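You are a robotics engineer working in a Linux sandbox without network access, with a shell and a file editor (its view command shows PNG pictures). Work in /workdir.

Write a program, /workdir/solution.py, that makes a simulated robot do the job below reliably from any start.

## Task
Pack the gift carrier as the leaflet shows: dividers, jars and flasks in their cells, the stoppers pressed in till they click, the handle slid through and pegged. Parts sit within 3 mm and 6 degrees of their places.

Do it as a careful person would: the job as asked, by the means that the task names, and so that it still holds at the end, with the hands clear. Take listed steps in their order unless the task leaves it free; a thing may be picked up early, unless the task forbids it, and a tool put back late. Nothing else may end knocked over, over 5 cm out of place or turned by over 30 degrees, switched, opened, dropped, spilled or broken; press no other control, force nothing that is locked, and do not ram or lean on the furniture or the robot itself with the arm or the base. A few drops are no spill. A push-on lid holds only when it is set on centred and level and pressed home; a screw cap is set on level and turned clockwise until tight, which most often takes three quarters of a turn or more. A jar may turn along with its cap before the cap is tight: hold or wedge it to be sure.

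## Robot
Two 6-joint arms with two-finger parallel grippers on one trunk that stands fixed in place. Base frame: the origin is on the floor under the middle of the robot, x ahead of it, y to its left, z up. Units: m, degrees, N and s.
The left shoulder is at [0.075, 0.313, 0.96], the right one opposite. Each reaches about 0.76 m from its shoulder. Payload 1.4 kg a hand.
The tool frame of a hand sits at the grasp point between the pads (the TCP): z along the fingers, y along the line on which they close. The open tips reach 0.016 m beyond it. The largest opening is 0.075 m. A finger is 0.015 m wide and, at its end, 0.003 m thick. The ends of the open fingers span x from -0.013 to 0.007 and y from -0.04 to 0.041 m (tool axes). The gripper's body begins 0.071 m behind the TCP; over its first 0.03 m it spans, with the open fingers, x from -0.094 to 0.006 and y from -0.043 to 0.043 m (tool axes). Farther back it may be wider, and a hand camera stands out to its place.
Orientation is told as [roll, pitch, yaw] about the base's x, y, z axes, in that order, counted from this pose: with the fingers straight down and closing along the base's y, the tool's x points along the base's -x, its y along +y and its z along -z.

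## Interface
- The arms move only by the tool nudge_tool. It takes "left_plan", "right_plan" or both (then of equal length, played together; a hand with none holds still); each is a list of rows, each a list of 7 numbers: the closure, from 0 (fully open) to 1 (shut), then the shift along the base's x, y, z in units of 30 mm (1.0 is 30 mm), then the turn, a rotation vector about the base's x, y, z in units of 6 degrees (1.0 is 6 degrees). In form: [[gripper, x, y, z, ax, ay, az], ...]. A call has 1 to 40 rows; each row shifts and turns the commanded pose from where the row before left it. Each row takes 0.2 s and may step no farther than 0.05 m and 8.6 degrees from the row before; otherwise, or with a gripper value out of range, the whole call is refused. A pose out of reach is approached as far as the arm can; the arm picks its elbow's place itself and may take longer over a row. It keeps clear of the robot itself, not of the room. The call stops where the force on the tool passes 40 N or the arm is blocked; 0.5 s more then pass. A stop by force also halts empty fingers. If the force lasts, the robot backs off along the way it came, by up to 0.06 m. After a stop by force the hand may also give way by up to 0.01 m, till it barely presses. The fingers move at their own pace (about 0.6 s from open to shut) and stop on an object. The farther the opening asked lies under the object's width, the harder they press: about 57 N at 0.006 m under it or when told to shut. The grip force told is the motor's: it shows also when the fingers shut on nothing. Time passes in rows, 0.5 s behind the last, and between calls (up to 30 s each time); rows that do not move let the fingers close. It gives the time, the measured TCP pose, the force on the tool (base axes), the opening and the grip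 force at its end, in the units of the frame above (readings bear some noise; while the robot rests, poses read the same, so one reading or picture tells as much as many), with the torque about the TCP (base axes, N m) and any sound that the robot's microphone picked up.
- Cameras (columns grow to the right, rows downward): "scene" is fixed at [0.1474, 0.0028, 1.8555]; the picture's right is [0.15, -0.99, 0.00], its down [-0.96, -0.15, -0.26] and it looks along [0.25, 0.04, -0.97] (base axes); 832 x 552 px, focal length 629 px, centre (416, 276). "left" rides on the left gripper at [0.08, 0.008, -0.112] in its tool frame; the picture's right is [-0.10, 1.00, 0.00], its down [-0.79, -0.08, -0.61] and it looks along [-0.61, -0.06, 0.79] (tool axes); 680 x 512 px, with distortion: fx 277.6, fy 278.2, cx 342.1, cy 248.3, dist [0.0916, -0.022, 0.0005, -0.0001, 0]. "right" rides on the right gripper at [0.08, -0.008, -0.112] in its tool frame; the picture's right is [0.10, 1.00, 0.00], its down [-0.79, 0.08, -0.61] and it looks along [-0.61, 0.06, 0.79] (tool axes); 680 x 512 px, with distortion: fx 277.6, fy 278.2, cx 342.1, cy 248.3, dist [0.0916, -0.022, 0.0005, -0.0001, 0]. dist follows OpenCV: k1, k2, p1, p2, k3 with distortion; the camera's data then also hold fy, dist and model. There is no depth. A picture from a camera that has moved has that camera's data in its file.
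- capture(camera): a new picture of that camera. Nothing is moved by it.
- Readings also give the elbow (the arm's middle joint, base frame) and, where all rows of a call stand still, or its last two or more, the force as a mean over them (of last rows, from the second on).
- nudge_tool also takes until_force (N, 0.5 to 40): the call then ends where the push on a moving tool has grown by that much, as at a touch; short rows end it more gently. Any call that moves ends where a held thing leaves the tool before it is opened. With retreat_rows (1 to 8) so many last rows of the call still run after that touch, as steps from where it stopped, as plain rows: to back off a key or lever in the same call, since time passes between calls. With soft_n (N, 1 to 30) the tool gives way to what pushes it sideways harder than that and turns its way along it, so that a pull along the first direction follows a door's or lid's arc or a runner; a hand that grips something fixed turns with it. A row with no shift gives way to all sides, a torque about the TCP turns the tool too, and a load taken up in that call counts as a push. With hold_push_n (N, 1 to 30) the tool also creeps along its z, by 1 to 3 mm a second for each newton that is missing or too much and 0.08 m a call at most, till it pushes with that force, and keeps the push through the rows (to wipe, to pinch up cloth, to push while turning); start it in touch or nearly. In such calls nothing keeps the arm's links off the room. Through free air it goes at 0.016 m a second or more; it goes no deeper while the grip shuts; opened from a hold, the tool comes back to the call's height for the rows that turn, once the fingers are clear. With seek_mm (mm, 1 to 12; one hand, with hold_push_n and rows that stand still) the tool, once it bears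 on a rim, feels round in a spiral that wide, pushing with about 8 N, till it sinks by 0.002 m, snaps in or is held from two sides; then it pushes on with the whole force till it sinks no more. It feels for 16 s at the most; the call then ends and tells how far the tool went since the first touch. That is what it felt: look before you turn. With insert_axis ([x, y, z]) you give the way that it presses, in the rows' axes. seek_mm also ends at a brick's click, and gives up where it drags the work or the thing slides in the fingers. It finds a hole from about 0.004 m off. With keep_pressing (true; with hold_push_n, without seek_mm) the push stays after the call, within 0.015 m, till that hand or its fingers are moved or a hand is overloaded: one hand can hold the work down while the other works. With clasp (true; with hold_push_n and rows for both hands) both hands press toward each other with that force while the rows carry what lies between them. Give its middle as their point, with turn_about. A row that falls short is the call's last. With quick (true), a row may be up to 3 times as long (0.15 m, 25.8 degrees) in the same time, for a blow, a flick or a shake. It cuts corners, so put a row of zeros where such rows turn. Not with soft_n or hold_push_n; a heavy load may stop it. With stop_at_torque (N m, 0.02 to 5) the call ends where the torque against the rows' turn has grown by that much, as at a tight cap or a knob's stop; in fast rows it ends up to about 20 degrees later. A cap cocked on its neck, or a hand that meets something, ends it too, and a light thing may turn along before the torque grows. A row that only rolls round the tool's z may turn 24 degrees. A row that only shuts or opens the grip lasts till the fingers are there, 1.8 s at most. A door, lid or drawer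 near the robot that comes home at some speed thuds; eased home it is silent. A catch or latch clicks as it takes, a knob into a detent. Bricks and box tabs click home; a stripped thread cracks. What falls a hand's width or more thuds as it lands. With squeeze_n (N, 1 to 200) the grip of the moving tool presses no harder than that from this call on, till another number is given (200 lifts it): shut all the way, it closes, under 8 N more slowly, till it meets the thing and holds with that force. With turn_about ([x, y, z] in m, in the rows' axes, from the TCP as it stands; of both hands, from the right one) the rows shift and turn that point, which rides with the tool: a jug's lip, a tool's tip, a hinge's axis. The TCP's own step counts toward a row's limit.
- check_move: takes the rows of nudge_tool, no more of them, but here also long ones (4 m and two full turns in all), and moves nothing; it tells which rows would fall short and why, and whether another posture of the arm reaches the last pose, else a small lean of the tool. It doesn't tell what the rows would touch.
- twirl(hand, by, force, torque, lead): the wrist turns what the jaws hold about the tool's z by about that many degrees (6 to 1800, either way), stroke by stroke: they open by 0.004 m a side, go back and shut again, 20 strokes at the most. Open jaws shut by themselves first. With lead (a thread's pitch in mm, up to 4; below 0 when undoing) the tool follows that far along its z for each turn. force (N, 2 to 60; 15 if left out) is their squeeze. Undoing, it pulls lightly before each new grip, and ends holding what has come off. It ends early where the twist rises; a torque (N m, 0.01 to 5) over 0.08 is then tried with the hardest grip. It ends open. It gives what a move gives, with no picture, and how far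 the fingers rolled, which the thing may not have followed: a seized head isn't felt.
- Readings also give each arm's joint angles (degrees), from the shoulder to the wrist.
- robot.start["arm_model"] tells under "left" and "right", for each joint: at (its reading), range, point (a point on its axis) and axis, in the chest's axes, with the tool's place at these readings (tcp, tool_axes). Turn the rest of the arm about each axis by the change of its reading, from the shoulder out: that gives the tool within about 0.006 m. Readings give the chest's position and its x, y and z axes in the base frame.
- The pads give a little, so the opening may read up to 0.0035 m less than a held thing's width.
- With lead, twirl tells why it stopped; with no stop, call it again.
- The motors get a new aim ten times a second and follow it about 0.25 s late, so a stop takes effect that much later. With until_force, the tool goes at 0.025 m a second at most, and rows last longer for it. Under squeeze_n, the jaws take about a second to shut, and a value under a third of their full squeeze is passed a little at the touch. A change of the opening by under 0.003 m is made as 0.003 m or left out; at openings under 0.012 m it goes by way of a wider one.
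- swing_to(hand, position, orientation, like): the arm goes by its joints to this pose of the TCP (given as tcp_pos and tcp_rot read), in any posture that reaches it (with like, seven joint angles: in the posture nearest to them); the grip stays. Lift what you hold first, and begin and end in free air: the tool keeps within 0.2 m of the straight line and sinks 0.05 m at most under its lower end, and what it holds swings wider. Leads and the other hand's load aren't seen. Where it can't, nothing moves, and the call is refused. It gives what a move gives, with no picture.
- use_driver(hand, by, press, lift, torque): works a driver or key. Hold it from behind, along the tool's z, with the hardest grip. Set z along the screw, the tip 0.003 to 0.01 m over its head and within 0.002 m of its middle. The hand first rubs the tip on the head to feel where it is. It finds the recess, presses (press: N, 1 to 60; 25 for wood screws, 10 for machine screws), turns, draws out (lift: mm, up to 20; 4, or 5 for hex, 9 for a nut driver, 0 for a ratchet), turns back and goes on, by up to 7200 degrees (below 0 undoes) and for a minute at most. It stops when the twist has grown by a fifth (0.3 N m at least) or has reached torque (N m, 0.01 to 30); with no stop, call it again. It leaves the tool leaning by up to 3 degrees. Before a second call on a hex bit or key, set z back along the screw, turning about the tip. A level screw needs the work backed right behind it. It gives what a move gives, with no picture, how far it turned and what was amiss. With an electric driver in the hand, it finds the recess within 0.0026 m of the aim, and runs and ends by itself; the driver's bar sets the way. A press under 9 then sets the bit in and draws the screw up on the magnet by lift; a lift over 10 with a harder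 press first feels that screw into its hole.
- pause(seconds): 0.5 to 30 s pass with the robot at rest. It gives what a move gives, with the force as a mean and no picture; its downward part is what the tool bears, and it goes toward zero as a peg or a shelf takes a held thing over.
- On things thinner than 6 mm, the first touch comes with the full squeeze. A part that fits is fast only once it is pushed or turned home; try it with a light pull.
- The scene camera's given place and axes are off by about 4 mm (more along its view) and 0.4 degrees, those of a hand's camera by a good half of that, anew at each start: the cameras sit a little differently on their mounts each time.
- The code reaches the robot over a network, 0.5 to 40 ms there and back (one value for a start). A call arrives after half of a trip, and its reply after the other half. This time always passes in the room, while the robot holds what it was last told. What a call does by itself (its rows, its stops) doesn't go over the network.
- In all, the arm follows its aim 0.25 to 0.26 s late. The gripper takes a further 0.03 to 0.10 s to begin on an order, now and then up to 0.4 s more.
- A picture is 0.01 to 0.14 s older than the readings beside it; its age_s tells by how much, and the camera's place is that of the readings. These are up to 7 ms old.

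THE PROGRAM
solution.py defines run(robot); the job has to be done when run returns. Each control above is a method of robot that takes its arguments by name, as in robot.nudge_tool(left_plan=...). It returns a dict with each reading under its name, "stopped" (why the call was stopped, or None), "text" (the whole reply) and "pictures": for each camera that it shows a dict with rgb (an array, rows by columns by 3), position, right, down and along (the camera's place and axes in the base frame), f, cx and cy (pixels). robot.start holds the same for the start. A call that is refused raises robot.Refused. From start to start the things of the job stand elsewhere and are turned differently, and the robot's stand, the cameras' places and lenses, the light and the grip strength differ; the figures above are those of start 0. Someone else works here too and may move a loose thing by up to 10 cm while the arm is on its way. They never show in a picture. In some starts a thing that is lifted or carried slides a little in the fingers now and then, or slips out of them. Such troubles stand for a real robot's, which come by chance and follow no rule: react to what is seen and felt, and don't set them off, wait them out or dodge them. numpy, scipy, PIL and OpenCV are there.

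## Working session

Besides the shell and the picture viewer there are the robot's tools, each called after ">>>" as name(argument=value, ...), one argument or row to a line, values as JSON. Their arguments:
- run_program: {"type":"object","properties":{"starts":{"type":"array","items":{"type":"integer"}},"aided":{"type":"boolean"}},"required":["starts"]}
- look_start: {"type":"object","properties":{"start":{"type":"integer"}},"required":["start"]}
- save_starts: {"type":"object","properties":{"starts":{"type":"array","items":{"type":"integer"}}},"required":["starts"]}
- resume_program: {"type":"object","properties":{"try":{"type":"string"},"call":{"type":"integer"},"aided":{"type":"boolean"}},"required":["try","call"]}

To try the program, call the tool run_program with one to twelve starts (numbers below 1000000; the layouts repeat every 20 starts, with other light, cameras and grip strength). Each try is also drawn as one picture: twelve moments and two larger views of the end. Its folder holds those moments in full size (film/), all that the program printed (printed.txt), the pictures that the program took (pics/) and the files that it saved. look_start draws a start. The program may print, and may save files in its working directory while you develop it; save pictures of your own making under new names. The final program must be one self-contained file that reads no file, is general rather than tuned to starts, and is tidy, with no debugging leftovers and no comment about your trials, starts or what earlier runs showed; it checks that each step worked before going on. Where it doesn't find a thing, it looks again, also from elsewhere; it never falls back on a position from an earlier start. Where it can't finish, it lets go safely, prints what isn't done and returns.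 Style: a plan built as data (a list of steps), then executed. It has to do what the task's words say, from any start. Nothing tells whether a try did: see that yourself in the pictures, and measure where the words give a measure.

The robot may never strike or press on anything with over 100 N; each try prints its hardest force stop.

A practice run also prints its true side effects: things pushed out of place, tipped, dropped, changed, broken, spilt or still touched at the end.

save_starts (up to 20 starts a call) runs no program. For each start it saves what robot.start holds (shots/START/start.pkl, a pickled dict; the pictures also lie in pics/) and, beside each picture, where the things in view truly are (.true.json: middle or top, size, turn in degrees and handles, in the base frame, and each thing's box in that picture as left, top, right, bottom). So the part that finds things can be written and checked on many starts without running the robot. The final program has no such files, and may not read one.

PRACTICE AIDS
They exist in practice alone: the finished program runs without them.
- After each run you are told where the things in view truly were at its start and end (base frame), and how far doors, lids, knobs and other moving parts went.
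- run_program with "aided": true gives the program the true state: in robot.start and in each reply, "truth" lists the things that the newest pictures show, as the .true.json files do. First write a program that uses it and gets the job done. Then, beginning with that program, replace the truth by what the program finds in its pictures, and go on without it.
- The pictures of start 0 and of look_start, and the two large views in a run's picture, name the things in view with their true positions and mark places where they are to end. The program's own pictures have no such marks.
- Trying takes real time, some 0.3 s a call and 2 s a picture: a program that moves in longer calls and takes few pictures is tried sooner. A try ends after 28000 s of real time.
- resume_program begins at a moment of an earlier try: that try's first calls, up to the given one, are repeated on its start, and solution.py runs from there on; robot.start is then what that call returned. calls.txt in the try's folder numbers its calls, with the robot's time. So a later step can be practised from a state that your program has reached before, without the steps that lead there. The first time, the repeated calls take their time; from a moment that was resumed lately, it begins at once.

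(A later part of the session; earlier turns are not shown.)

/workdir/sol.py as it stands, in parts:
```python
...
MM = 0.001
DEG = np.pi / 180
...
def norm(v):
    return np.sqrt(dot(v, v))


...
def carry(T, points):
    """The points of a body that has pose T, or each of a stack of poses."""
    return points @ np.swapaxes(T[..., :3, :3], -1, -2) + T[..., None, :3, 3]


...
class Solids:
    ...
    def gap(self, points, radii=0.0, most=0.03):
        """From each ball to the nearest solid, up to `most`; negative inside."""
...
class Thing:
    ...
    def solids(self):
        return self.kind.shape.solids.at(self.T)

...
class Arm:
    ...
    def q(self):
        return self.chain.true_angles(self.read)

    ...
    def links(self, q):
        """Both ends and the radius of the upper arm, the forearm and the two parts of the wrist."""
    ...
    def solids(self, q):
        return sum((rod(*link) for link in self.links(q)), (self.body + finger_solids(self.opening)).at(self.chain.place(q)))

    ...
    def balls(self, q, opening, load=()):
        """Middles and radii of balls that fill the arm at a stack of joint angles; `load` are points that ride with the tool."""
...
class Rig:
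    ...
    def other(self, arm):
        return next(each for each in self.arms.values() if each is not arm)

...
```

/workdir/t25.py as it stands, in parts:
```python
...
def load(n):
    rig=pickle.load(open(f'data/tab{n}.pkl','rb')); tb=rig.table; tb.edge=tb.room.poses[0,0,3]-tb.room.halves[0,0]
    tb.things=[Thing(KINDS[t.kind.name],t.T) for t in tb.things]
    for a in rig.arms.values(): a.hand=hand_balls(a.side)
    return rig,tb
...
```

```bash
cd /workdir && cat src/a_base.py src/h_arm.py src/i_rig.py
```

```text
"""Packs the gift carrier as its leaflet shows.

The arms read their poses some degrees off, so the program first calibrates them from their own
cameras. It then finds every part by matching its outline in several pictures, and works through
PLAN. Lengths are in metres and angles in radians; poses are 4x4 matrices in the base frame.
"""
import collections
import contextlib
import copy
import itertools

import cv2
import numpy as np
from scipy import sparse
from scipy.sparse.csgraph import connected_components, dijkstra
from scipy.spatial.transform import Rotation

MM = 0.001
DEG = np.pi / 180
EX, EY, EZ = np.eye(3)
DOWN = np.diag([-1.0, 1.0, -1.0])
SIDES = {"left": 1, "right": -1}
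TABLE = 0.760
BOARD = 0.770


class Trouble(Exception):
    """An action did not work out; the step that it belongs to may be tried again."""


class Lost(Trouble):
    """A thing is not where it was thought to be."""


class NoWay(Trouble):
    """No free way or grip has been found for a hand."""


class Blocked(Trouble):
    """Something holds a hand back."""


# ---------------------------------------------------------------- geometry

def dot(a, b):
    return np.einsum("...i,...i", a, b)


def norm(v):
    return np.sqrt(dot(v, v))


def unit(v):
    v = np.asarray(v, float)
    return v / (norm(v)[..., None] + 1e-12)


def wrap(angle):
    return (angle + np.pi) % (2 * np.pi) - np.pi


def turn(vector):
    return Rotation.from_rotvec(np.reshape(vector, (-1, 3))).as_matrix().reshape(*np.shape(vector), 3)


def pose(R=np.eye(3), p=(0, 0, 0)):
    R, p = np.asarray(R, float), np.asarray(p, float)
    T = np.zeros(np.broadcast_shapes(R.shape[:-2], p.shape[:-1]) + (4, 4))
    T[..., :3, :3], T[..., :3, 3], T[..., 3, 3] = R, p, 1
    return T


def inverse(T):
    R = np.swapaxes(T[..., :3, :3], -1, -2)
    return pose(R, -(R @ T[..., :3, 3:])[..., 0])


def carry(T, points):
    """The points of a body that has pose T, or each of a stack of poses."""
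    return points @ np.swapaxes(T[..., :3, :3], -1, -2) + T[..., None, :3, 3]


def moved(T, shift):
    return pose(T[..., :3, :3], T[..., :3, 3] + shift)


def step_to(A, B):
    """The shift and the turn, in base axes, that lead from pose A to pose B."""
    shift, spin = B[..., :3, 3] - A[..., :3, 3], B[..., :3, :3] @ np.swapaxes(A[..., :3, :3], -1, -2)
    return np.concatenate([shift, Rotation.from_matrix(spin.reshape(-1, 3, 3)).as_rotvec().reshape(shift.shape)], -1)


def stepped(T, step):
    return pose(turn(step[..., 3:]) @ T[..., :3, :3], T[..., :3, 3] + step[..., :3])


def angle_between(a, b):
    return np.arccos(np.clip(dot(unit(a), unit(b)), -1, 1))


def heading(v):
    return np.arctan2(v[..., 1], v[..., 0])


def squared_up(R):
    U, _, V = np.linalg.svd(R)
    return U @ V


# ---------------------------------------------------------------- moving an arm

ROOM, SAG = 20 * MM, 8 * MM
FIRM, HARDEST = 16, 34
LIGHT_SQUEEZE, FULL_SQUEEZE = 6, 200
STRETCHED = 28 * DEG
JOINT_COST = np.array([0.45, 0.4, 0.3, 0.2, 0.17, 0.12])


def expect(stopped, what):
    if stopped:
        raise Trouble(f"{what}: {stopped}")


class Route:
    """The search for a free way to some joint angles. Near its ends it may be as tight as they are."""

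    def __init__(self, arm, goal, opening):
        self.arm, self.solids, self.care = arm, arm.rig.obstacles(arm), 1
        self.openings = np.linspace(arm.opening, opening, round(abs(opening - arm.opening) / (35 * MM) + 1.4))
        self.load = carry(arm.grip, arm.held.kind.skin) if arm.held else ()
        self.ends = np.array([arm.q, goal])
        self.places, self.spare = arm.chain.place(self.ends), self.clearance(self.ends) - 1 * MM

    def clearance(self, q):
        return np.min([self.arm.clearance(q, self.solids, opening, self.load) for opening in self.openings], axis=0)

    def lean(self, q):
        """How far a vessel in the hand is from upright."""
        arm = self.arm
        return angle_between((arm.chain.place(q) @ arm.grip)[:, :3, 2], EZ) if arm.held and arm.held.kind.filled else 0 * q[:, 0]

    def free(self, q):
        apart = step_to(self.places[:, None], self.arm.chain.place(q))
        need = np.min(self.spare[:, None] + self.care * (0.2 * norm(apart[..., :3]) + 0.015 * norm(apart[..., 3:])), axis=0)
        clear = self.clearance(q) > np.minimum(need, self.care * ROOM)
        return clear & (self.lean(q) < self.lean(self.ends).max() + 18 * DEG / max(self.care, 0.45))

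    def passable(self, starts, ends):
        """For pairs of joint angles: whether the straight way from one to the other is free."""
        starts, steps = np.broadcast_arrays(starts, ends - starts)
        lengths, clear, parts = norm(steps * JOINT_COST), np.ones(len(steps), bool), 1
        while (clear & (lengths > 0.008 * parts)).any():
            todo = clear & (lengths > 0.008 * parts)
            q = starts[todo] + steps[todo] * (np.arange(parts)[:, None, None] + 0.5) / parts
            clear[todo] = self.free(q.reshape(-1, 6)).reshape(parts, -1).all(axis=0)
            parts *= 2
        return clear

    def waypoints(self, count, spread):
        """Free joint angles, drawn from round about both ends and the way between them."""
        chain, draw, (start, goal) = self.arm.chain, self.arm.rig.draw, self.ends
        blend, size = np.clip(draw.uniform(-0.7, 1.7, (1000, 1)), 0, 1), draw.uniform(size=(1000, 1))
        detours = size * draw.normal([-0.02, 0, 0.09, 0, 0, 0], [0.06, 0.06, 0.07, 0.1, 0.1, 0.3], (1000, 6))
        q = chain.solve(stepped(chain.place(start + blend * (goal - start)), detours))
        q = q + spread * size * draw.normal(size=q.shape) * (draw.uniform(size=size.shape) < 0.7)
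        q = q[chain.slack(q) > 3 * DEG]
        return q[self.free(q)][:count]

    def find(self):
        start, goal = self.ends
        if self.arm.chain.slack(goal) < 0 or self.spare[1] < -8 * MM:
            raise NoWay(f"the {self.arm.side} arm cannot get there")
        if self.passable(start, goal[None])[0]:
            return self.ends
        for count, spread, self.care in ((50, 0, 1), (120, 0.2, 1), (150, 0.45, 0.7), (150, 0.8, 0.5), (200, 0.1, 0.3), (200, 0.5, 0.1)):
            q = self.waypoints(count, spread)
            first, last = (np.r_[end[None], q[self.passable(end, q)]] for end in self.ends)
            paths = np.stack(np.broadcast_arrays(start, first[:, None], last, goal), -2).reshape(-1, 4, 6)
            lengths = norm(np.diff(paths, axis=1) * JOINT_COST)
            order = np.argsort(np.sum(lengths + 0.03 * (lengths > 0), axis=1))
            order = np.r_[order[:60], order[60::len(order) // 500 + 1]]
            for batch in np.array_split(order, len(order) // 30 + 1):
                for k in batch[self.passable(paths[batch, 1], paths[batch, 2])]:
                    return paths[k, np.r_[True, lengths[k] > 0]]
        raise NoWay(f"no free way for the {self.arm.side} arm")


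class Arm:
    """An arm with its hand. `goal` is the true pose that it is sent to, and `lead` what its soft joints need on top."""

    def __init__(self, rig, side):
        self.rig, self.side = rig, side
        self.chain = Chain(rig.reply, side)
        self.body, self.hand = hand_solids(side), hand_balls(side)
        self.aim, self.lead = self.read, np.zeros(6)
        self.closure, self.squeeze, self.last_squeeze = 0.0, FULL_SQUEEZE, FULL_SQUEEZE
        self.held = self.grip = self.seat = None
        self.offsets = []
        self.refuge, self.failures = None, 0

    def reading(self, name):
        return self.rig.reply[f"{self.side}_{name}"]

    @property
    def read(self):
        return pose(Rotation.from_euler("xyz", self.reading("tcp_rot"), degrees=True).as_matrix() @ DOWN, self.reading("tcp_pos"))

    @property
    def q(self):
        return self.chain.true_angles(self.read)

    @property
    def T(self):
        return self.chain.place(self.q)

    @property
    def goal(self):
        return self.chain.place(self.chain.true_angles(stepped(self.aim, -self.lead)))

    @property
    def opening(self):
        return self.reading("opening")

    def grasps(self, width):
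        return self.opening > 1 * MM and abs(self.opening - width) < 4 * MM

    def links(self, q):
        """Both ends and the radius of the upper arm, the forearm and the two parts of the wrist."""
        _, points, axes = self.chain.frames(q)
        shoulder, elbow, bend, wrist = np.moveaxis(points[..., 1:5, :], -2, 0)
        across = axes[..., 4, :]
        ends = [(shoulder, elbow), (elbow, bend), (bend, wrist + 0.05 * across), (wrist, wrist + 0.07 * across)]
        return [(*np.moveaxis(carry(self.chain.stand, np.stack(pair, -2)), -2, 0), radius)
                for pair, radius in zip(ends, (0.05, 0.048, 0.042, 0.038))]

    def solids(self, q):
        return sum((rod(*link) for link in self.links(q)), (self.body + finger_solids(self.opening)).at(self.chain.place(q)))

    def pieces(self, T, opening):
        """The hand, its camera and the arm as convex sets of points, for what they cover in a picture."""
        hand = [carry(T, piece) for piece in finger_pieces(opening) + self.body.skins(0.02)]
        return hand + [rod(*link).skins(0.04)[0] for link in self.links(self.chain.solve(T))]

    def balls(self, q, opening, load=()):
        """Middles and radii of balls that fill the arm at a stack of joint angles; `load` are points that ride with the tool."""
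        middles, radii, spread = self.hand
        T, load = self.chain.place(q), np.reshape(load, (-1, 3))
        points, radii = [carry(T, middles + np.multiply.outer(opening, spread)), carry(T, load)], [radii, np.zeros(len(load))]
        for (a, b, radius), count in zip(self.links(q)[1:], (7, 3, 3)):
            points.append(np.linspace(a, b, count, axis=-2))
            radii.append(np.full(count, radius + SAG))
        return np.concatenate(points, -2), np.concatenate(radii)

    def clearance(self, q, solids, opening, load=()):
        return solids.gap(*self.balls(q, opening, load)).min(axis=-1)

    def send(self, aims, rest=0):
        """Commands a run of poses, as they are read, and tells why the call was stopped, if it was."""
        aims = np.array([self.aim, *aims] + [[self.aim, *aims][-1]] * rest)
        rows = np.c_[np.full(len(aims) - 1, self.closure), step_to(aims[:-1], aims[1:]) / np.repeat([30 * MM, 6 * DEG], 3)]
        for first in range(0, len(rows), 40):
            options = {} if self.squeeze == self.last_squeeze else {"squeeze_n": self.squeeze}
            self.rig.reply = self.rig.robot.nudge_tool(**{f"{self.side}_plan": rows[first:first + 40].tolist()}, **options)
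            self.aim, self.last_squeeze = aims[first:first + 41][-1], self.squeeze
            self.rig.snapped |= "snap" in self.rig.reply["text"]
            stopped = self.rig.reply["stopped"] or ("out of reach" if "out of reach" in self.rig.reply["text"] else None)
            if self.held:
                self.rig.table.put(self.held, self.T @ self.grip)
            if stopped:
                self.aim, self.lead = self.read, np.zeros(6)
                return stopped
        return None

    def paced(self, poses, pace):
        """Poses along a finely sampled path, one for each row, that start and end gently."""
        steps, bends = step_to(poses[:-1], poses[1:]), np.abs(np.diff(np.nan_to_num(self.chain.angles(poses)[:, 2])))
        along = np.r_[0, np.cumsum(np.max([norm(steps[:, :3]), 0.3 * norm(steps[:, 3:]), 0.25 * bends], axis=0) + 1e-9)]
        count = int(along[-1] / pace + 1.9)
        speeds = np.minimum(1, 0.4 * np.minimum(np.arange(count) + 1, count - np.arange(count)))
        while along[-1] / speeds.sum() * speeds.max() > pace:
            speeds = np.insert(speeds, len(speeds) // 2, min(1, speeds.max() + 0.2))
        at = np.interp(np.cumsum(speeds) / speeds.sum() * along[-1], along, np.arange(len(along)))
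        whole = np.minimum(at.astype(int), len(steps) - 1)
        return list(stepped(poses[whole], steps[whole] * (at - whole)[:, None]))

    def line(self, *targets, pace=12 * MM, rest=1):
        """Moves the tool in straight lines through true poses."""
        aims = []
        for a, b in zip((self.goal, *targets), targets):
            q = self.chain.solve(stepped(a, step_to(a, b) * np.linspace(0, 1, 12)[:, None]))
            if self.chain.slack(q).min() <= np.clip(self.chain.slack(q[0]) - 1 * DEG, -9 * DEG, -2 * DEG):
                raise NoWay("the way leads out of reach")
            aims += self.paced(stepped(self.chain.as_read(q), self.lead), pace)
        return self.send(aims, rest)

    def steer(self, goal, point, way, gains, give):
        """Changes the lead by shares of what a point of the tool misses its goal by: along the way, aside and in turn."""
        T = self.T
        miss, spin = (carry(goal, point[None]) - carry(T, point[None]))[0], gains[2] * step_to(T, goal)[3:]
        aside = miss - way * (miss @ way)
        change = gains[0] * way * (miss @ way) + gains[1] * unit(aside) * max(norm(aside) - give, 0)
        self.lead = self.lead + np.r_[change - np.cross(spin, T[:3, :3] @ point), spin]
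        return miss @ way

    def creep(self, goals, point=np.zeros(3), give=0.0, turning=0.3):
        """Takes a point that rides with the tool along a row of poses, a call for each, making up for the joints' friction.

        Where the point is guided by what it touches, it may `give` sideways by so much.
        """
        for goal in goals:
            end, start, here = carry(np.array([goal, self.goal, self.T]), point[None])[:, 0]
            way = unit(end - start)
            expect(self.line(goal, pace=8 * MM, rest=0), f"the {self.side} arm was stopped")
            lag = self.steer(goal, point, way, (0.5, 0.65, turning), give)
            if self.reading("ft_force") @ way < -FIRM or lag > 6 * MM + norm(np.cross(start - here, way)) or norm(self.lead[:3]) > 22 * MM:
                raise Blocked(f"the {self.side} hand is held up")

    def press(self, goal, point, way):
        """Pushes harder and harder, keeping a point of the tool in line, till something snaps home; then eases off."""
        aims, lead = [], self.lead
        while not self.rig.snapped and self.reading("ft_force") @ way > -HARDEST and len(aims) < 20:
            aims.append(self.aim)
            self.lead = self.lead + np.r_[3 * MM * way, 0, 0, 0]
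            if self.line(goal, rest=0):
                aims, lead = [self.aim], np.zeros(6)
                break
            self.steer(goal, point, way, (0, 0.9, 0.3), 0)
        self.lead = lead
        self.send(aims[::-1], rest=1)

    def relax(self):
        """Stops pressing on whatever the hand touches."""
        self.lead = np.zeros(6)
        return self.send(self.paced(np.array([self.aim, self.read]), 12 * MM))

    def open_to(self, opening):
        self.closure = float(np.clip(1 - opening / OPEN, 0, 1))
        return self.send([], rest=2)

    def travel(self, goal, opening=None, rest=2, tries=3):
        """Goes to true joint angles round all that is known to stand in the way, setting the opening meanwhile.

        A stretched arm sways, so it is given more time to come to rest.
        """
        path = Route(self, goal, self.opening if opening is None else opening).find()
        if opening is not None:
            self.closure = 1 - opening / OPEN
        self.lead, self.refuge = np.zeros(6), None
        aims = []
        for a, b in zip(path, path[1:]):
            poses = stepped(self.chain.as_read(np.linspace(a, b, 40)), self.lead)
            aims += self.paced(poses if aims else np.r_[self.aim[None], poses[1:]], (28 if self.held else 40) * MM)
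        stopped = self.send(aims, rest + 4 * int(goal[2] < STRETCHED))
        if stopped == "out of reach" and tries > 1:
            return self.travel(goal, opening, rest, tries - 1)
        return expect(stopped, f"the {self.side} arm was stopped on its way")


# ---------------------------------------------------------------- the robot in its room

STATIONS = np.array([
    [37, -89, 77, 94, -6, 37], [35, -55, 44, 93, -35, -105], [62, -80, 93, 85, -36, -79], [37, -111, 125, 76, -54, -98],
    [-25, -118, 102, 92, 10, 60], [-43, -108, 114, 41, -4, -95], [-14, -97, 90, 85, -2, -26], [-10, -73, 68, 91, 9, -38],
    [-34, -57, 45, 86, 9, -101], [-39, -58, 48, 88, 2, 107], [-34, -77, 92, 77, 63, 98], [34, -72, 67, 75, -3, 104]]) * DEG
TRUNK = box((-400, 145), (-420, 420), (0, 925)) + box((-400, 120), (-120, 120), (0, 1100))
UNSEEN_ROOM = box((-400, 2000), (-2000, 2000), (0, 945)) + box((610, 2000), (-2000, 2000), (0, 1100))


class Rig:
    """The robot with what it knows of its surroundings."""

    def __init__(self, robot):
        self.robot, self.reply = robot, robot.start
        self.draw = np.random.default_rng(0)
        self.arms = {side: Arm(self, side) for side in SIDES}
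        self.table = None
        self.overhead = None
        self.surveyed = self.reviewed = self.snapped = False
        self.tried = collections.Counter()

    @property
    def holder(self):
        return next((arm for arm in self.arms.values() if arm.held), None)

    def other(self, arm):
        return next(each for each in self.arms.values() if each is not arm)

    def surroundings(self, *but):
        return TRUNK + (self.table.room + self.table.fittings + self.table.solids(*but) if self.table else UNSEEN_ROOM)

    def obstacles(self, arm):
        other = self.other(arm)
        return self.surroundings(arm.held) + other.solids(other.q)

    def station(self, arm, number=0):
        """Joint angles from which a hand's camera sees the table; the first of them is out of the way."""
        s = SIDES[arm.side]
        return STATIONS[number] * [s, 1, 1, 1, s, s]

    def look(self, name):
        view = View(name, self.robot.capture(camera=name)["pictures"][name],
                    {side: (arm.read, arm.opening) for side, arm in self.arms.items()})
        if name in self.arms:
            arm = self.arms[name]
            read = view.T @ inverse(arm.chain.given_mount)
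            arm.offsets.append(step_to(read, arm.read))
            view.hands[name] = stepped(read, np.median(arm.offsets, axis=0)), arm.opening
            view.T = arm.chain.camera(view.hands[name][0])
        elif self.overhead is not None:
            view.T = self.overhead
        self.mask(view)
        return view

    def mask(self, view):
        pieces = []
        for side, arm in self.arms.items():
            read, opening = view.hands[side]
            if side == view.name:
                pieces += arm.pieces(view.T @ inverse(arm.chain.mount), opening)[:-6]
            else:
                pieces += arm.pieces(arm.chain.place(arm.chain.true_angles(read)), opening)
        view.cover(pieces)

    def tour(self):
        """Pictures of the table from above and from the stations of each free arm; later tours vary the stations."""
        views, arms = [], [arm for arm in self.arms.values() if not arm.held]
        for arm in arms:
            self.park(arm)
        for arm in arms:
            for number in [*range(1, len(STATIONS)), 0]:
                variation = self.draw.uniform(-1, 1, 6) * [5, 1, 1, 4, 6, 8] * DEG * bool(self.table and number)
                with contextlib.suppress(NoWay):
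                    arm.travel(self.station(arm, number) + variation, OPEN if number % 2 == 0 else 0.0)
                    views.append(self.look(arm.side))
        return views + [self.look("scene")]

    def calibrate(self, views):
        """Works out the errors of the arms and cameras from the views of a tour, and with them the table."""
        chains = {side: arm.chain for side, arm in self.arms.items()}
        seats = {side: camera_seat(chain, [view for view in views if view.name == side]) for side, chain in chains.items()}
        for side, chain in chains.items():
            chain.errors = np.r_[ERROR_MEAN[:12], seats[side][0], np.zeros(6)]
        for view in views[:-1]:
            view.T = chains[view.name].camera(view.hands[view.name][0])
            self.mask(view)
        calibration = Calibration(chains, views, seats)
        calibration.adjust([30, 30, 20, 10, 10, 5, 5, 3, 2, 2, 1, 1, 0.7, 0.7, 0.5])
        green = tint_map(views, GREEN, AREA + BOARD * EZ)
        boards = [[shape, find_board(shape, side, views, green).T, BOARD] for shape, side in ((GLASS_BOARD, 1), (CARD_BOARD, -1))]
        calibration.adjust([4, 4, 3, 3, 2, 2, 1.5, 1.5, 1, 1, 1, 1], boards)
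        for view in views:
            self.mask(view)
        self.overhead = views[-1].T
        self.table = Table(views, [T for _, T, _ in boards], calibration.points[calibration.sure])

    def park(self, arm):
        if norm(arm.q - self.station(arm)) > 10 * DEG:
            arm.travel(self.station(arm), OPEN, rest=0)
```

```bash
cd /workdir && awk '$1>=560 && $1<=645' runs/035_start46/dev.txt | cut -c1-230
```

```text
 570    send l -> None ['heard: snap'] F 1.6 0.3 20.2
 571    press -3.8,2.2/0/-4N -6.1,1.7/0/-4N -3.6,-0.6/-1/-7N -3.1,-0.3/-1/-6N -2.7,1.3/-1/-11N -3.4,1.3/-2/-11N -4.0,1.7/-3/-12N -4.5,1.1/-3/-13N -4.0,0.6/-4/-13N -4.0,1.8/-5/-15N -4.2,1.8/-5/-16N -3.2,-0.5/-7/-18N -2.9,0.9/-9/-20
 574    fit carrier lr 0.59 n488 d 0.7 -0.1 -1.0 0.1 -0.1 -0.1 
 574    fit flask lr 0.72 n472 d -0.3 0.4 -0.1 -0.0 -0.1 -0.0 err 1.6 0.9 -0.4 tilt 1/0
 575 done 8 t 804 real 806 mine 1.4 -0.1 -0.4 | true 2.1 -1.3 0.1 tilt 0
 575 STEP 9 the ajvar jar at -65 m
 575  pick ajvar jar left at 439.2 264.1 818.1 up 1.00 grip 0.5 0.0 93.0 lean -0 tilt 1 cost 0.4 play 7.5
 579    fit ajvar jar ll 0.60 n336 d -1.0 -0.5 0.2 -0.1 0.3 -0.0 err -0.0 -0.1 0.6 tilt 1/0
 586    creep l 2.7/3 1.4/2 1.2/1 1.1/1 0.6/1 1.1/1 0.6/0 lead 0.5 -2.9 -4.2 F 0.4 -0.7 1.6
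 587    opening 45.8 58.1
 593    fit carrier lr 0.67 n517 d 0.5 0.2 0.2 -0.0 -0.0 0.1 
 593    fit ajvar jar lr 0.67 n247 d 0.3 -0.1 -1.1 0.3 -0.3 -0.0 err 1.4 0.5 -0.4 tilt 0/1
 597    creep l 2.6/1 1.0/3 1.9/0 1.3/1 lead 4.0 0.5 -1.7 F 0.0 -0.6 0.2
 598    send l -> out of reach ['left hand out of reach, approached as far as the arm can: row 2 (row 2: the arm would meet the other arm; short by 0.006 m and 0.0 degrees)'] F -1.3 1.8 -4.7
 598 TROUBLE Trouble drawing back the ajvar jar: out of reach pass_through
 602 NOT done 9 t 846 real 857 
 602 STEP -2 finding the parts
 617    send r -> out of reach ['right hand out of reach, approached as far as the arm can: row 23 (row 23: the arm would meet the other arm; short by 0.005 m and 2.0 degrees)'] F 0.6 0.7 1.8
 618    send r -> out of reach ['right hand out of reach, approached as far as the arm can: row 1 (row 1: the arm would meet the other arm; short by 0.007 m and 3.0 degrees)'] F -3.3 -3.2 -1.9
 619    send r -> out of reach ['right hand out of reach, approached as far as the arm can: row 1 (row 1: the arm would meet the other arm; short by 0.007 m and 3.0 degrees)'] F -2.3 -2.3 -1.2
 619 TROUBLE Trouble the right arm was stopped on its way: out of reach travel<travel<travel<tour
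 623 NOT done -2 t 888 real 915 
 623 STEP -2 finding the parts
 638    send r -> out of reach ['right hand out of reach, approached as far as the arm can: row 7 (row 7: the arm would meet the other arm; short by 0.028 m and 7.0 degrees)'] F -4.5 -3.7 -2.0
 639    send r -> out of reach ['right hand out of reach, approached as far as the arm can: row 1 (row 1: the arm would meet the other arm; short by 0.011 m and 3.0 degrees)'] F 1.5 0.7 0.6
 640    send r -> out of reach ['right hand out of reach, approached as far as the arm can: row 1 (row 1: the arm would meet the other arm; short by 0.011 m and 3.0 degrees)'] F 0.8 0.6 1.5
 640 TROUBLE Trouble the right arm was stopped on its way: out of reach travel<travel<travel<tour
 644 NOT done -2 t 926 real 973 
 644 STEP -2 finding the parts
```

```bash
cd /workdir && cat src/k_plan.py src/l_sight.py
```

```text
# ---------------------------------------------------------------- choosing grips

BACK_OFF = 56 * MM


class Stand:
    """A pose at which a thing is taken or left; it comes and goes along `way`.

    `choices` are the poses that will do for the hand, with the play of the open fingers on each side and a cost.
    A thing may be let go some millimetres `short` of its place, and a card may be taken `askew` by some degrees,
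    for it gives in its rack. At the far end of its way it is turned by `swing` degrees.
    """

    def __init__(self, T, way, plays=(10, 7, 4.5), short=(), askew=(), swing=0):
        self.T, self.way, self.swing = T, np.asarray(way, float), swing
        hinge = pose(p=47 * MM * EZ)
        poses = ([T] + [moved(T, unit(way) * each * MM) for each in short]
                 + [T @ hinge @ pose(turn(EX * each * DEG)) @ inverse(hinge) for each in askew])
        self.choices = [(each, play * MM, rank + 0.5 * tight) for rank, each in enumerate(poses) for tight, play in enumerate(plays)]

    def lift(self, T, side):
        """The motion that takes a thing from one of the choices to the far end of its way."""
        return pose(turn(EZ * self.swing * SIDES[side] * DEG), self.T[:3, 3] + self.way) @ pose(p=-T[:3, 3])


class Hold:
    """A way to have the hand on a thing at a stand: the thing's pose, the fingers' play and what it costs."""

    def __init__(self, T, play, cost):
        self.T, self.play, self.cost = T, play, cost


def backed(tools, distance):
    return tools @ pose(p=-distance * EZ)


def comfort(arm, tools, widths, play, lift, around, own, daring):
    """What it costs an arm to have its hand at each of a stack of poses on a thing, which comes or goes by the motion `lift`.

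    The hand has to be clear of the solids `around`, less `daring`, and of the thing's `own` while it is open.
    """
    far = lift @ tools
    stages = [(tools, 0, around), (tools, play, around + own), (backed(tools, BACK_OFF / 2), play, around + own),
              (backed(tools, BACK_OFF), play, around + own), (far, 0, around)]
    way = (far - tools)[:, :3, 3]
    stages += [(moved(tools, way * share), 0, around) for share in np.linspace(0, 1, int(norm(way).min() / 0.025) + 2)[1:-1]]
    angles = np.array([arm.chain.solve(stage[0]) for stage in stages])
    slack = arm.chain.slack(angles).min(axis=0)
    off_axis = norm(arm.chain.frames(angles[0])[1][:, 4, :2] - arm.chain.base[:2])
    live = np.flatnonzero((slack > 2 * DEG) & (off_axis > 0.11))
    room, cost = np.full(len(tools), np.inf), np.full(len(tools), np.inf)
    for q, (_, spare, solids) in zip(angles, stages):
        if len(live):
            balls = arm.balls(q[live], np.minimum(widths[live] + 2 * spare, OPEN))
            room[live] = np.minimum(room[live], solids.gap(*balls, most=10 * MM).min(axis=-1))
            live = live[room[live] > -daring]
    cost[live] = (3 * np.exp(-room[live] / (2 * MM)) + 2 * np.exp(-slack[live] / (6 * DEG))
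                  + 0.8 * angle_between(tools[live, :3, 2], -EZ) ** 2 + 0.3 * (angles[0, live, 4:] ** 2) @ [1, 0.3])
    return cost


def holds(rig, arm, thing, stand, grips, widths, daring=0.0):
    """For each grip: the best way for an arm to have it on a thing at a stand."""
    kind, around, own = thing.kind, rig.surroundings(thing), thing.solids + rig.table.riders(thing)
    best = [Hold(stand.T, 0, np.inf)] * len(grips)
    for T, play, price in stand.choices:
        tools = T @ kind.twins @ grips[:, None]
        costs = np.full(tools.shape[:2], np.inf)
        worth_it = (tools[..., 2, 2] < 0) & np.array([[hold.cost > price + 1.5] for hold in best])
        if worth_it.any():
            costs[worth_it] = price + comfort(arm, tools[worth_it], widths[np.nonzero(worth_it)[0]], play,
                                              stand.lift(T, arm.side), around, own.at(T @ inverse(thing.twin_near(T))), daring)
        best = [Hold(T @ kind.twins[row.argmin()], play, row.min()) if row.min() < hold.cost else hold for hold, row in zip(best, costs)]
    return best


def free_spots(rig, thing, count):
    """Places on the table or a board, well apart, with room for a thing and a hand, and the room of each."""
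    table, size = rig.table, thing.kind.radius
    solids = table.solids(thing) + table.fittings
    level = cv2.morphologyEx(np.uint8(table.ground < BOARD), cv2.MORPH_GRADIENT, np.ones((3, 3))) == 0
    room, headroom = (
        cv2.distanceTransform(np.uint8(mask & (solids.gap(AREA + (table.ground + height)[..., None] * EZ, most=6 * MM) > 3 * MM)),
                              cv2.DIST_L2, 5) * CELL for mask, height in ((table.open & level, 6 * MM), (table.open, 36 * MM)))
    reach = np.array([np.abs(norm(AREA[..., :2] - arm.chain.base[:2]) - 0.37) for arm in rig.arms.values()])
    worth = np.where(room > min(size, 30 * MM) + 6 * MM, np.minimum(room, size + 15 * MM) + 0.7 * np.minimum(headroom, 0.11), -9)
    for number in range(count):
        cell = np.unravel_index(np.argmax(worth - 0.3 * [*reach, *[reach.max(axis=0)] * 2][number % 4]), worth.shape)
        if worth[cell] > 0:
            yield AREA[cell] + table.ground[cell] * EZ, room[cell]
        worth[norm(AREA - AREA[cell]) < size + 40 * MM] = -9


def stopovers(rig, thing):
    """Stands at which a thing can be put down to be taken anew, each with a cost."""
    kind = thing.kind
    table, solids = rig.table, rig.table.solids(thing) + rig.table.fittings
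    for place, room in free_spots(rig, thing, 8):
        for rest in kind.stopovers:
            upright = kind.round and rest[2, 2] > 0.9
            for yaw in [0] if upright else np.arange(0, 360 if kind.round else 180, 30) * DEG:
                T = pose(turn(yaw * EZ), place) @ moved(rest, -carry(rest, kind.middle[None])[0] * [1, 1, 0])
                under = cell_of(carry(T, kind.core))
                if (table.open[under] & (table.ground[under] == place[2])).all() and solids.gap(carry(T, kind.skin) + 5 * MM * EZ).min() > 4 * MM:
                    yield Stand(T, 35 * MM * EZ, (9,)), 2 + 4 * (kind.filled and not upright) + 2 * np.exp(-room / (40 * MM))


def first_leg(rig, thing, way_out, goal):
    """The arm, the grip, the hold and the next stand on the cheapest way to bring a thing to its goal."""
    kind, arms = thing.kind, list(rig.arms.values())
    askew = np.array([5, 10, 15]) * np.sign(thing.T[0, 1]) if kind.tint is CARD and thing.T[2, 2] > 0.9 and not thing.step else ()
    here = Stand(thing.T, way_out, (7.5, 3.5), askew=askew)
    for daring in (0, 3 * MM):
        stands, tolls, found = [here, goal], [0, 0], []
        for more in ([], stopovers(rig, thing))[:1 if thing.step or kind.tint is CARD or kind.shape is CARRIER else 2]:
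            for stand, toll in more:
                stands.append(stand)
                tolls.append(toll)
            found += [[holds(rig, arm, thing, stand, kind.grips, kind.widths, daring) for arm in arms] for stand in stands[len(found):]]
            costs = np.array([[[hold.cost for hold in row] for row in rows] for rows in found])
            costs[0] += thing.handicap
            legs = np.array([(costs + cost + kind.costs).min(axis=(1, 2)) + toll + 0.1 for cost, toll in zip(costs, tolls)])
            total, before = dijkstra(legs, indices=1, return_predecessors=True)
            if total[0] < 8 or not np.isfinite(costs[0]).any():
                break
        if before[0] >= 0:
            arm, grip = np.unravel_index((costs[0] + costs[before[0]] + kind.costs).argmin(), costs.shape[1:])
            return arms[arm], grip, found[0][arm][grip], stands[before[0]]
    passed_on = costs[0] + costs[1, ::-1].min(axis=1, keepdims=True)
    if kind.tint is CARD and np.isfinite(passed_on.min()):
        arm, grip = np.unravel_index(passed_on.argmin(), passed_on.shape)
        return arms[arm], grip, found[0][arm][grip], goal
    raise NoWay(f"no way to handle the {kind.name}")


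def meeting(rig, giver, goal):
    """Where the other hand can take a card over, in a grip that will do at its goal: the giver's angles, the grip and a twin."""
    thing, taker, draw, count = giver.held, rig.other(giver), rig.draw, 40000
    kind, around = thing.kind, rig.surroundings(thing)
    costs = np.array([hold.cost for hold in holds(rig, taker, thing, goal, kind.grips, kind.widths)])
    poses = pose(turn(draw.normal(0, 2, (count, 3))), draw.uniform([0.3, -0.2, 0.92], [0.55, 0.2, 1.12], (count, 3)))
    grips, twins = draw.choice(np.argsort(costs)[:20], count), kind.twins[draw.integers(2, size=count)]
    tools = {giver: poses @ inverse(giver.grip), taker: poses @ twins @ kind.grips[grips]}
    q = {arm: arm.chain.solve(np.stack([tool, backed(tool, BACK_OFF)], 1)) for arm, tool in tools.items()}
    slack = np.min([arm.chain.slack(q[arm]) for arm in q], axis=(0, 2))
    for k in np.argsort(costs[grips] - np.minimum(slack, 25 * DEG) / (5 * DEG))[:400]:
        if slack[k] > 6 * DEG and np.isfinite(costs[grips[k]]) and all(
                arm.clearance(q[arm][k], around + rig.other(arm).solids(q[rig.other(arm)][k, 0]), OPEN).min() > ROOM for arm in q):
            return q[giver][k, 0], grips[k], twins[k]
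    raise NoWay(f"the {kind.name} cannot be handed over")


def vantage(rig, arm, points, across, solids, screens):
    """Joint angles from which a hand's camera sees the points well, looking along the axis `across` if it can."""
    count, draw, centre = 20000, rig.draw, points.mean(axis=0)
    bearing, rise, roll, pitch = draw.uniform([-180, 8, -180, -28], [180, 70, 180, 4], (count, 4)).T[..., None] * DEG
    distance = draw.uniform(0.16, 0.42, (count, 1))
    along_ray = turn(bearing * EZ) @ turn((np.pi / 2 + rise) * EY) @ turn(roll * EZ)
    cameras = pose(along_ray @ turn(pitch * EX), centre - distance * along_ray[..., 2])
    q = arm.chain.solve(cameras @ inverse(arm.chain.mount))
    worth = (0.25 + np.abs(along_ray[..., 2] @ across) ** 2) / distance[:, 0] - 0.5 * norm(np.nan_to_num(q - arm.q) * JOINT_COST)
    live = np.flatnonzero((arm.chain.slack(q) > 7 * DEG) & (np.abs(q[:, 4]) < 65 * DEG)
                          & (norm(arm.chain.frames(q)[1][:, 4, :2] - arm.chain.base[:2]) > 0.12))
    batches = np.array_split(live[np.argsort(-worth[live])], len(live) // 300 + 1)
    live = list(itertools.islice((k for batch in batches for k in batch[arm.clearance(q[batch], solids, OPEN) > 1.4 * ROOM]), 80))
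    if not len(live):
        raise NoWay(f"the {arm.side} camera cannot get a view")
    return q[max(live, key=lambda k: worth[k] * (1 - screens.hides(points, cameras[k, :3, 3]).mean()) ** 2)]


def side_view(rig, arm, thing, tool):
    """Joint angles not far from a pose of the tool, from which the camera sees a thing from one side, past the shut fingers."""
    shifts = rig.draw.uniform([-60, -60, -45], [30, 60, 0], (120, 3)) * MM
    tools, points, screens = tool @ pose(p=shifts), carry(thing.T, thing.kind.probes), rig.table.screens(thing)
    q, fingers = arm.chain.solve(tools), finger_solids(0)
    room = np.min([arm.clearance(q, rig.obstacles(arm), opening) for opening in (0, OPEN / 2, OPEN)], axis=0)
    live = np.flatnonzero((arm.chain.slack(q) > 4 * DEG) & (room > 0.8 * ROOM))

    def worth(k):
        hidden = (screens + fingers.at(tools[k])).hides(points, (tools[k] @ arm.chain.mount)[:3, 3])
        return (1 - hidden.mean()) * (0.04 + abs(shifts[k, 1] + 8 * MM * SIDES[arm.side])) / (0.2 + norm(shifts[k]))

    if not len(live):
        raise NoWay(f"there is no room beside the {thing.kind.name}")
    return q[max(live, key=worth)]


def berth_for_carrier(rig, carrier):
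    """The pose, square and near the robot, to which the carrier can be slid, or its own if that is as good."""
    table = rig.table
    around = table.solids(carrier) + table.fittings
    outline = carrier.kind.skin[(carrier.kind.skin[:, 2] < 30 * MM) & (np.abs(carrier.kind.skin[:, :2]) > [0.1, 0.07]).any(axis=1)]
    x, y, yaw = np.meshgrid(np.arange(0.30, 0.5, 0.01), carrier.T[1, 3] + np.arange(-0.06, 0.061, 0.006), np.arange(-105, -74, 5) * DEG)
    poses = np.r_[carrier.T[None], pose(turn(yaw.reshape(-1, 1) * EZ), np.c_[x.ravel(), y.ravel(), np.full(x.size, TABLE)])]
    poses = poses[(poses[:, 0, 3] > table.edge + 0.088) | (np.arange(len(poses)) == 0)]
    gaps = around.gap(carry(poses, outline[::3])).min(axis=1)
    cost = (((poses[:, 0, 3] - 0.36) / 0.04) ** 2 + (poses[:, 1, 3] / 0.15) ** 2 + ((heading(poses[:, :3, 0]) / DEG + 90) / 8) ** 2
            + 6 * np.exp(-gaps / (8 * MM)))
    cost[0] -= 1.5
    for k in np.argsort(cost):
        passed = stepped(carrier.T, step_to(carrier.T, poses[k]) * np.linspace(0, 1, 12)[:, None])
        if k == 0 or around.gap(carry(passed, outline)).min() > min(6 * MM, gaps[0] - 2 * MM):
            return poses[k] if k else None


# ---------------------------------------------------------------- keeping track of things

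def best_fit(rig, thing, views, ways, wider, starts=()):
    """The match of a thing within `ways` of its known pose, or within `wider` ones or near other `starts` if that is clearly better."""
    shape, screens = thing.shape, rig.table.screens(thing)
    near = fit(shape, thing.T, views, ways, screens, (8, 4, 2))
    far = max([fit(shape, thing.T, views, wider, screens, (24, 12, 6, 3, 2), 1500)]
              + [fit(shape, T, views, wider / 3, screens, (8, 4, 2)) for T in starts],
              key=lambda match: match.score * (match.count > 0.6 * near.count))
    match = far if far.score > near.score + 0.05 else near
    if match.score < thing.kind.sure - 0.17:
        raise Lost(f"the {thing.kind.name} is not where it was")
    return match


def locate(rig, thing, views, shift=1.5, lift=0.7, tilt=None):
    """Updates the pose of a thing at rest, and gives the score. A loose card may lean, and a lying stopper may have tipped."""
    kind, T, starts = thing.kind, thing.T, ()
    spin = 50 / (kind.radius / MM)
    ways = leeway(kind, T, shift, lift, spin / 2 if tilt is None else tilt, spin)
    if kind.tint is CARD and tilt is None:
        ways = np.c_[ways, np.r_[0, 0, 0, 3 * DEG * T[:3, 0]]]
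    if kind.shape is STOPPER and abs(T[2, 2]) < 0.8:
        place = np.r_[thing.middle[:2], rig.table.ground[cell_of(thing.middle)]]
        starts = [moved(kind.put_at(rest, place, heading(T[:3, 2])), step * MM * unit(T[:3, 2] * [1, 1, 0]))
                  for rest in kind.rests if abs(rest[2, 2]) < 0.8 for step in range(-15, 16, 5)]
    match = best_fit(rig, thing, views, ways, 3 * ways, starts)
    rig.table.put(thing, match.T)
    return match.score


def look_aside(rig, arm, thing, tool):
    """The views, one or none, that can be had of a thing from beside a pose of the tool."""
    with contextlib.suppress(NoWay):
        arm.travel(side_view(rig, arm, thing, tool), 0.0)
        return [rig.look(arm.side)]
    return []


def anchor(rig, views):
    """Updates the carrier's pose, and makes each view agree with it."""
    carrier = rig.table.carrier
    locate(rig, carrier, views, lift=0.1, tilt=0.02)
    for view in views:
        ways = freedom(1.2, 0.3)
        ways[:3] += np.cross(view.T[:3, 3] - carrier.T[:3, 3], ways[3:].T).T
        match = fit(CARRIER, carrier.T, [view], ways, rig.table.screens(carrier), (5, 3, 2))
        view.T = carrier.T @ inverse(match.T) @ view.T


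def gauge(rig, arm, views):
    """Updates how the held thing lies in the hand, from the hand's own view and any others. It may have slid or swung."""
    thing, tool = arm.held, views[0].T @ inverse(arm.chain.mount)
    rig.table.put(thing, tool @ arm.seat)
    ways = freedom((1.5, 0.7, 1.5), (1, 2, 1), tool[:3, :3])
    if thing.kind.round:
        ways[3:] -= np.outer(thing.T[:3, 2], thing.T[:3, 2] @ ways[3:])
    pads = tool @ pose(p=8 * MM * EZ)
    ways[:3] += np.cross(pads[:3, 3] - thing.T[:3, 3], ways[3:].T).T
    usual = ways * ([1, 1, 1, 0.25, 0.15, 0.25] if thing.kind.filled else 1)
    down = unit(np.cross(tool[:3, 1], np.cross(tool[:3, 1], EZ)))
    starts = [moved(thing.T, slid * MM * down) for slid in (0, 4, 8, 12)]
    starts += [pads @ pose(turn(angle * DEG * EY)) @ inverse(pads) @ thing.T for angle in (-32, -24, -16, -8, 8, 16, 24, 32)]
    rig.table.put(thing, best_fit(rig, thing, views, usual, 3 * ways, starts).T)
    arm.seat, arm.grip = inverse(tool) @ thing.T, inverse(arm.T) @ thing.T
```

```bash
cd /workdir && grep -h "would meet\|would hit\|would touch" runs/0*/dev.txt | sed 's/.*(row [0-9]*: //' | cut -c1-60 | sort | uniq -c | sort -rn | head -20; grep -l "other arm" runs/0*/dev.txt; cat t44.py; grep -n "def hand_solids" -A22 src/*.py | cut -d- -f3- | head -60
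```

```text
      3 the arm would meet the other arm; short by 0.005 m and 3.0 d
      2 the arm would meet the other arm; short by 0.018 m and 4.0 d
      2 the arm would meet the other arm; short by 0.011 m and 3.0 d
      2 the arm would meet the other arm; short by 0.007 m and 3.0 d
      1 the arm would meet the robot's body; short by 0.006 m and 0.
      1 the arm would meet the robot's body; short by 0.005 m and 0.
      1 the arm would meet the robot's body; short by 0.003 m and 2.
      1 the arm would meet the other arm; short by 0.036 m and 6.0 d
      1 the arm would meet the other arm; short by 0.028 m and 7.0 d
      1 the arm would meet the other arm; short by 0.023 m and 6.0 d
      1 the arm would meet the other arm; short by 0.012 m and 7.0 d
      1 the arm would meet the other arm; short by 0.009 m and 3.0 d
      1 the arm would meet the other arm; short by 0.008 m and 2.0 d
      1 the arm would meet the other arm; short by 0.007 m and 4.0 d
      1 the arm would meet the other arm; short by 0.006 m and 3.0 d
      1 the arm would meet the other arm; short by 0.006 m and 0.0 d
      1 the arm would meet the other arm; short by 0.005 m and 2.0 d
runs/035_start46/dev.txt
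import sys,pickle,harness
from sol import *
rig,k,n=pickle.load(open(sys.argv[1],'rb'))
np.set_printoptions(precision=1,suppress=True)
for a in rig.arms.values():
    print(a.side,'q',a.q/DEG,'low',a.chain.low/DEG,'high',a.chain.high/DEG,'T',a.T[:3,3]*1000,'z',a.T[:3,2]*100,'aimq',a.chain.true_angles(a.aim)/DEG,'held',a.held and a.held.kind.name, 'open',a.opening)
    P,r=a.balls(a.q[None],a.opening); g=rig.obstacles(a).gap(P,r)[0]; i=g.argmin(); print('  gap',g[i]*1000,i,len(g),P[0,i]*1000)
for t in rig.table.things: print(t.kind.name,t.middle*1000,'%.2f'%t.T[2,2],bool(t.step))
src/e_parts.py:197:def hand_solids(side):
    """The hand without its fingers: plate, plug, motor, and the camera on its rod."""
    y = 8 * SIDES[side]
    return (box((-94, 10), (-43, 43), (-86, -62)) + box((-94, -72), (-20, 20), (-108, -86)) + drum(29, -200, -86, x=-44)
            + box((-16, 75), (y - 4, y + 4), (-127, -119)) + box((72, 98), (y - 10, y + 10), (-134, -106)))


def finger_solids(opening):
    return sum((box((back, front), (s * opening / 2 / MM, s * (opening / 2 / MM + thick)), (z, ahead))
                for (ahead, *_), (z, front, back, thick) in zip(FINGER, FINGER[1:]) for s in (1, -1)), Solids())


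def finger_pieces(opening):
    """Both fingers as convex sets of points; FINGER lists height, front, back and thickness."""
    rings = np.array([[(x, y, z) for x in (front, back) for y in (0, thick)] for z, front, back, thick in FINGER]) * MM
    pieces = [np.concatenate(np.linspace(a, b, 3)) for a, b in zip(rings, rings[1:])]
    return [(piece + EY * opening / 2) * [1, s, 1] for piece in pieces for s in (1, -1)]


def finger_balls():
    rows = []
    for z in (14, 10, 5, 0, -6, -13, -21, -30, -40, -50, -60):
        front, back, thick = (np.interp(-z, -FINGER[:, 0], FINGER[:, k]) for k in (1, 2, 3))
```

```bash
cd /workdir && python t44.py runs/035_start46/tr598.pkl | head -4; cat > t55.py <<'E'
import sys,pickle,harness
from sol import *
np.set_printoptions(precision=1,suppress=True,linewidth=200)
def seg(a,b,c,d):
    s=np.linspace(0,1,60)[:,None]; P=a+(b-a)*s; Q=c+(d-c)*s; return norm(P[:,None]-Q[None]).min()
for f in sys.argv[1:]:
    rig,k,n=pickle.load(open(f,'rb'))
    L,R=rig.arms.values()
    def parts(a):
        l=[(x,y) for x,y,_ in a.links(a.q)]; T=a.T
        l+= [tuple(carry(T,np.array([[-44,0,-200],[-44,0,-86]])*MM)),tuple(carry(T,np.array([[0,0,-60],[0,0,10]])*MM)),tuple(carry(T,np.array([[0,0,-123],[85,0,-120]])*MM))]
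        return l
    print(f); M=np.array([[seg(*p,*q) for q in parts(R)] for p in parts(L)])*1000; print(M.round())
    for a in (L,R):
        o=rig.other(a); P,r=a.balls(a.q[None],a.opening); g=o.solids(o.q).gap(P,r,most=1)[0]; i=g.argmin(); print(a.side,'gap',g[i]*1000,i,len(g),P[0,i]*1000,a.q/DEG)
E
python t55.py runs/035_start46/tr{598,619,640,661,682}.pkl
```

```text
left q [-40.5 -72.1  82.5  79.9  -1.4  72.2] low [-173.  -178.     8.   -74.2  -88.  -118. ] high [148.   28.  161.2 101.8  88.  118. ] T [341.  118.6 927.5] z [  -0.2   -1.6 -100. ] aimq [-40.5 -72.1  82.5  79.9  -1.4  72.2] held ajvar jar open 0.0456
  gap 0.5189702 176 177 [ 378.9   35.8 1095.1]
right q [ 25.9 -71.   67.6  81.6  47.5 -80.9] low [-148.  -178.     8.   -74.3  -88.  -118. ] high [173.   28.  161.3 101.7  88.  118. ] T [ 379.2  -42.8 1012.9] z [-19.8  72.  -66.5] aimq [ 26.  -71.7  68.8  80.2  48.1 -81. ] held None open 0.075
  gap 30.0 0 177 [ 338.6  -43.  1003.7]
runs/035_start46/tr598.pkl
[[496. 454. 458. 463. 418. 411. 473.]
 [377. 239. 227. 227. 182. 206. 238.]
 [377. 232. 195. 194. 129. 123. 184.]
 [383. 223. 178. 178. 115. 114. 169.]
 [385. 252. 231. 230. 169. 126. 226.]
 [461. 359. 312. 311. 233. 160. 280.]
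 [445. 321. 281. 281. 210. 166. 263.]]
left gap 0.5189702 176 177 [ 378.9   35.8 1095.1] [-40.5 -72.1  82.5  79.9  -1.4  72.2]
right gap 37.042656 100 177 [ 412.4  -19.2 1103.9] [ 25.9 -71.   67.6  81.6  47.5 -80.9]
runs/035_start46/tr619.pkl
[[455. 400. 402. 408. 401. 484. 462.]
 [315. 166. 158. 158. 156. 243. 213.]
 [312. 161. 130. 122. 113. 168. 157.]
 [314. 157. 113. 105.  94. 149. 137.]
 [319. 182. 165. 159. 158. 211. 205.]
 [405. 298. 248. 244. 204. 236. 259.]
 [380. 253. 210. 208. 189. 232. 236.]]
left gap -2.935026 176 177 [ 373.6   33.8 1104.5] [-41.2 -72.9  81.1  82.7  -1.1  72.4]
right gap 34.26167 174 177 [ 408.7  -51.5 1156.3] [ 35.5 -58.3  49.3  84.9  -3.9 -96.4]
runs/035_start46/tr640.pkl
[[486. 465. 477. 483. 474. 484. 382.]
 [342. 245. 242. 238. 234. 244. 141.]
 [338. 236. 213. 203. 200. 172.  74.]
 [338. 223. 195. 187. 182. 154.  57.]
 [347. 258. 250. 241. 241. 214. 120.]
 [430. 362. 326. 318. 295. 247. 182.]
 [408. 324. 296. 289. 281. 240. 155.]]
left gap -2.0221136 176 177 [ 373.4   33.4 1104.2] [-41.2 -72.8  81.1  82.8  -1.1  72.4]
right gap 23.486639 163 177 [ 377.5  -26.9 1100.7] [ 24.3 -61.3  50.7  87.6  -8.   81.4]
runs/035_start46/tr661.pkl
[[487. 463. 475. 480. 470. 487. 384.]
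 [345. 243. 239. 236. 230. 249. 146.]
 [342. 234. 209. 201. 200. 176.  76.]
 [341. 222. 191. 185. 182. 159.  60.]
 [350. 256. 247. 239. 238. 218. 121.]
 [433. 361. 323. 316. 297. 251. 180.]
 [411. 322. 292. 287. 282. 244. 155.]]
left gap -1.0392219 176 177 [ 374.1   34.7 1104.5] [-41.1 -72.9  81.   83.1  -1.1  72.5]
right gap 24.503792 163 177 [ 377.1  -27.7 1093.8] [ 24.6 -62.   52.2  87.8 -11.   82.9]
runs/035_start46/tr682.pkl
[[456. 397. 398. 401. 393. 482. 456.]
 [320. 166. 154. 154. 151. 242. 211.]
 [318. 164. 126. 123. 117. 172. 161.]
 [321. 165. 110. 107.  99. 154. 143.]
 [325. 185. 160. 156. 157. 215. 205.]
 [411. 304. 248. 247. 214. 250. 268.]
 [386. 258. 208. 208. 197. 242. 243.]]
left gap 3.1335094 176 177 [ 374.3   34.  1104.1] [-41.1 -72.7  80.8  83.2  -1.1  72.5]
right gap 33.845253 154 177 [ 385.8  -29.8 1089.3] [ 35.9 -59.8  49.7  91.1  -9.1 -82. ]
```

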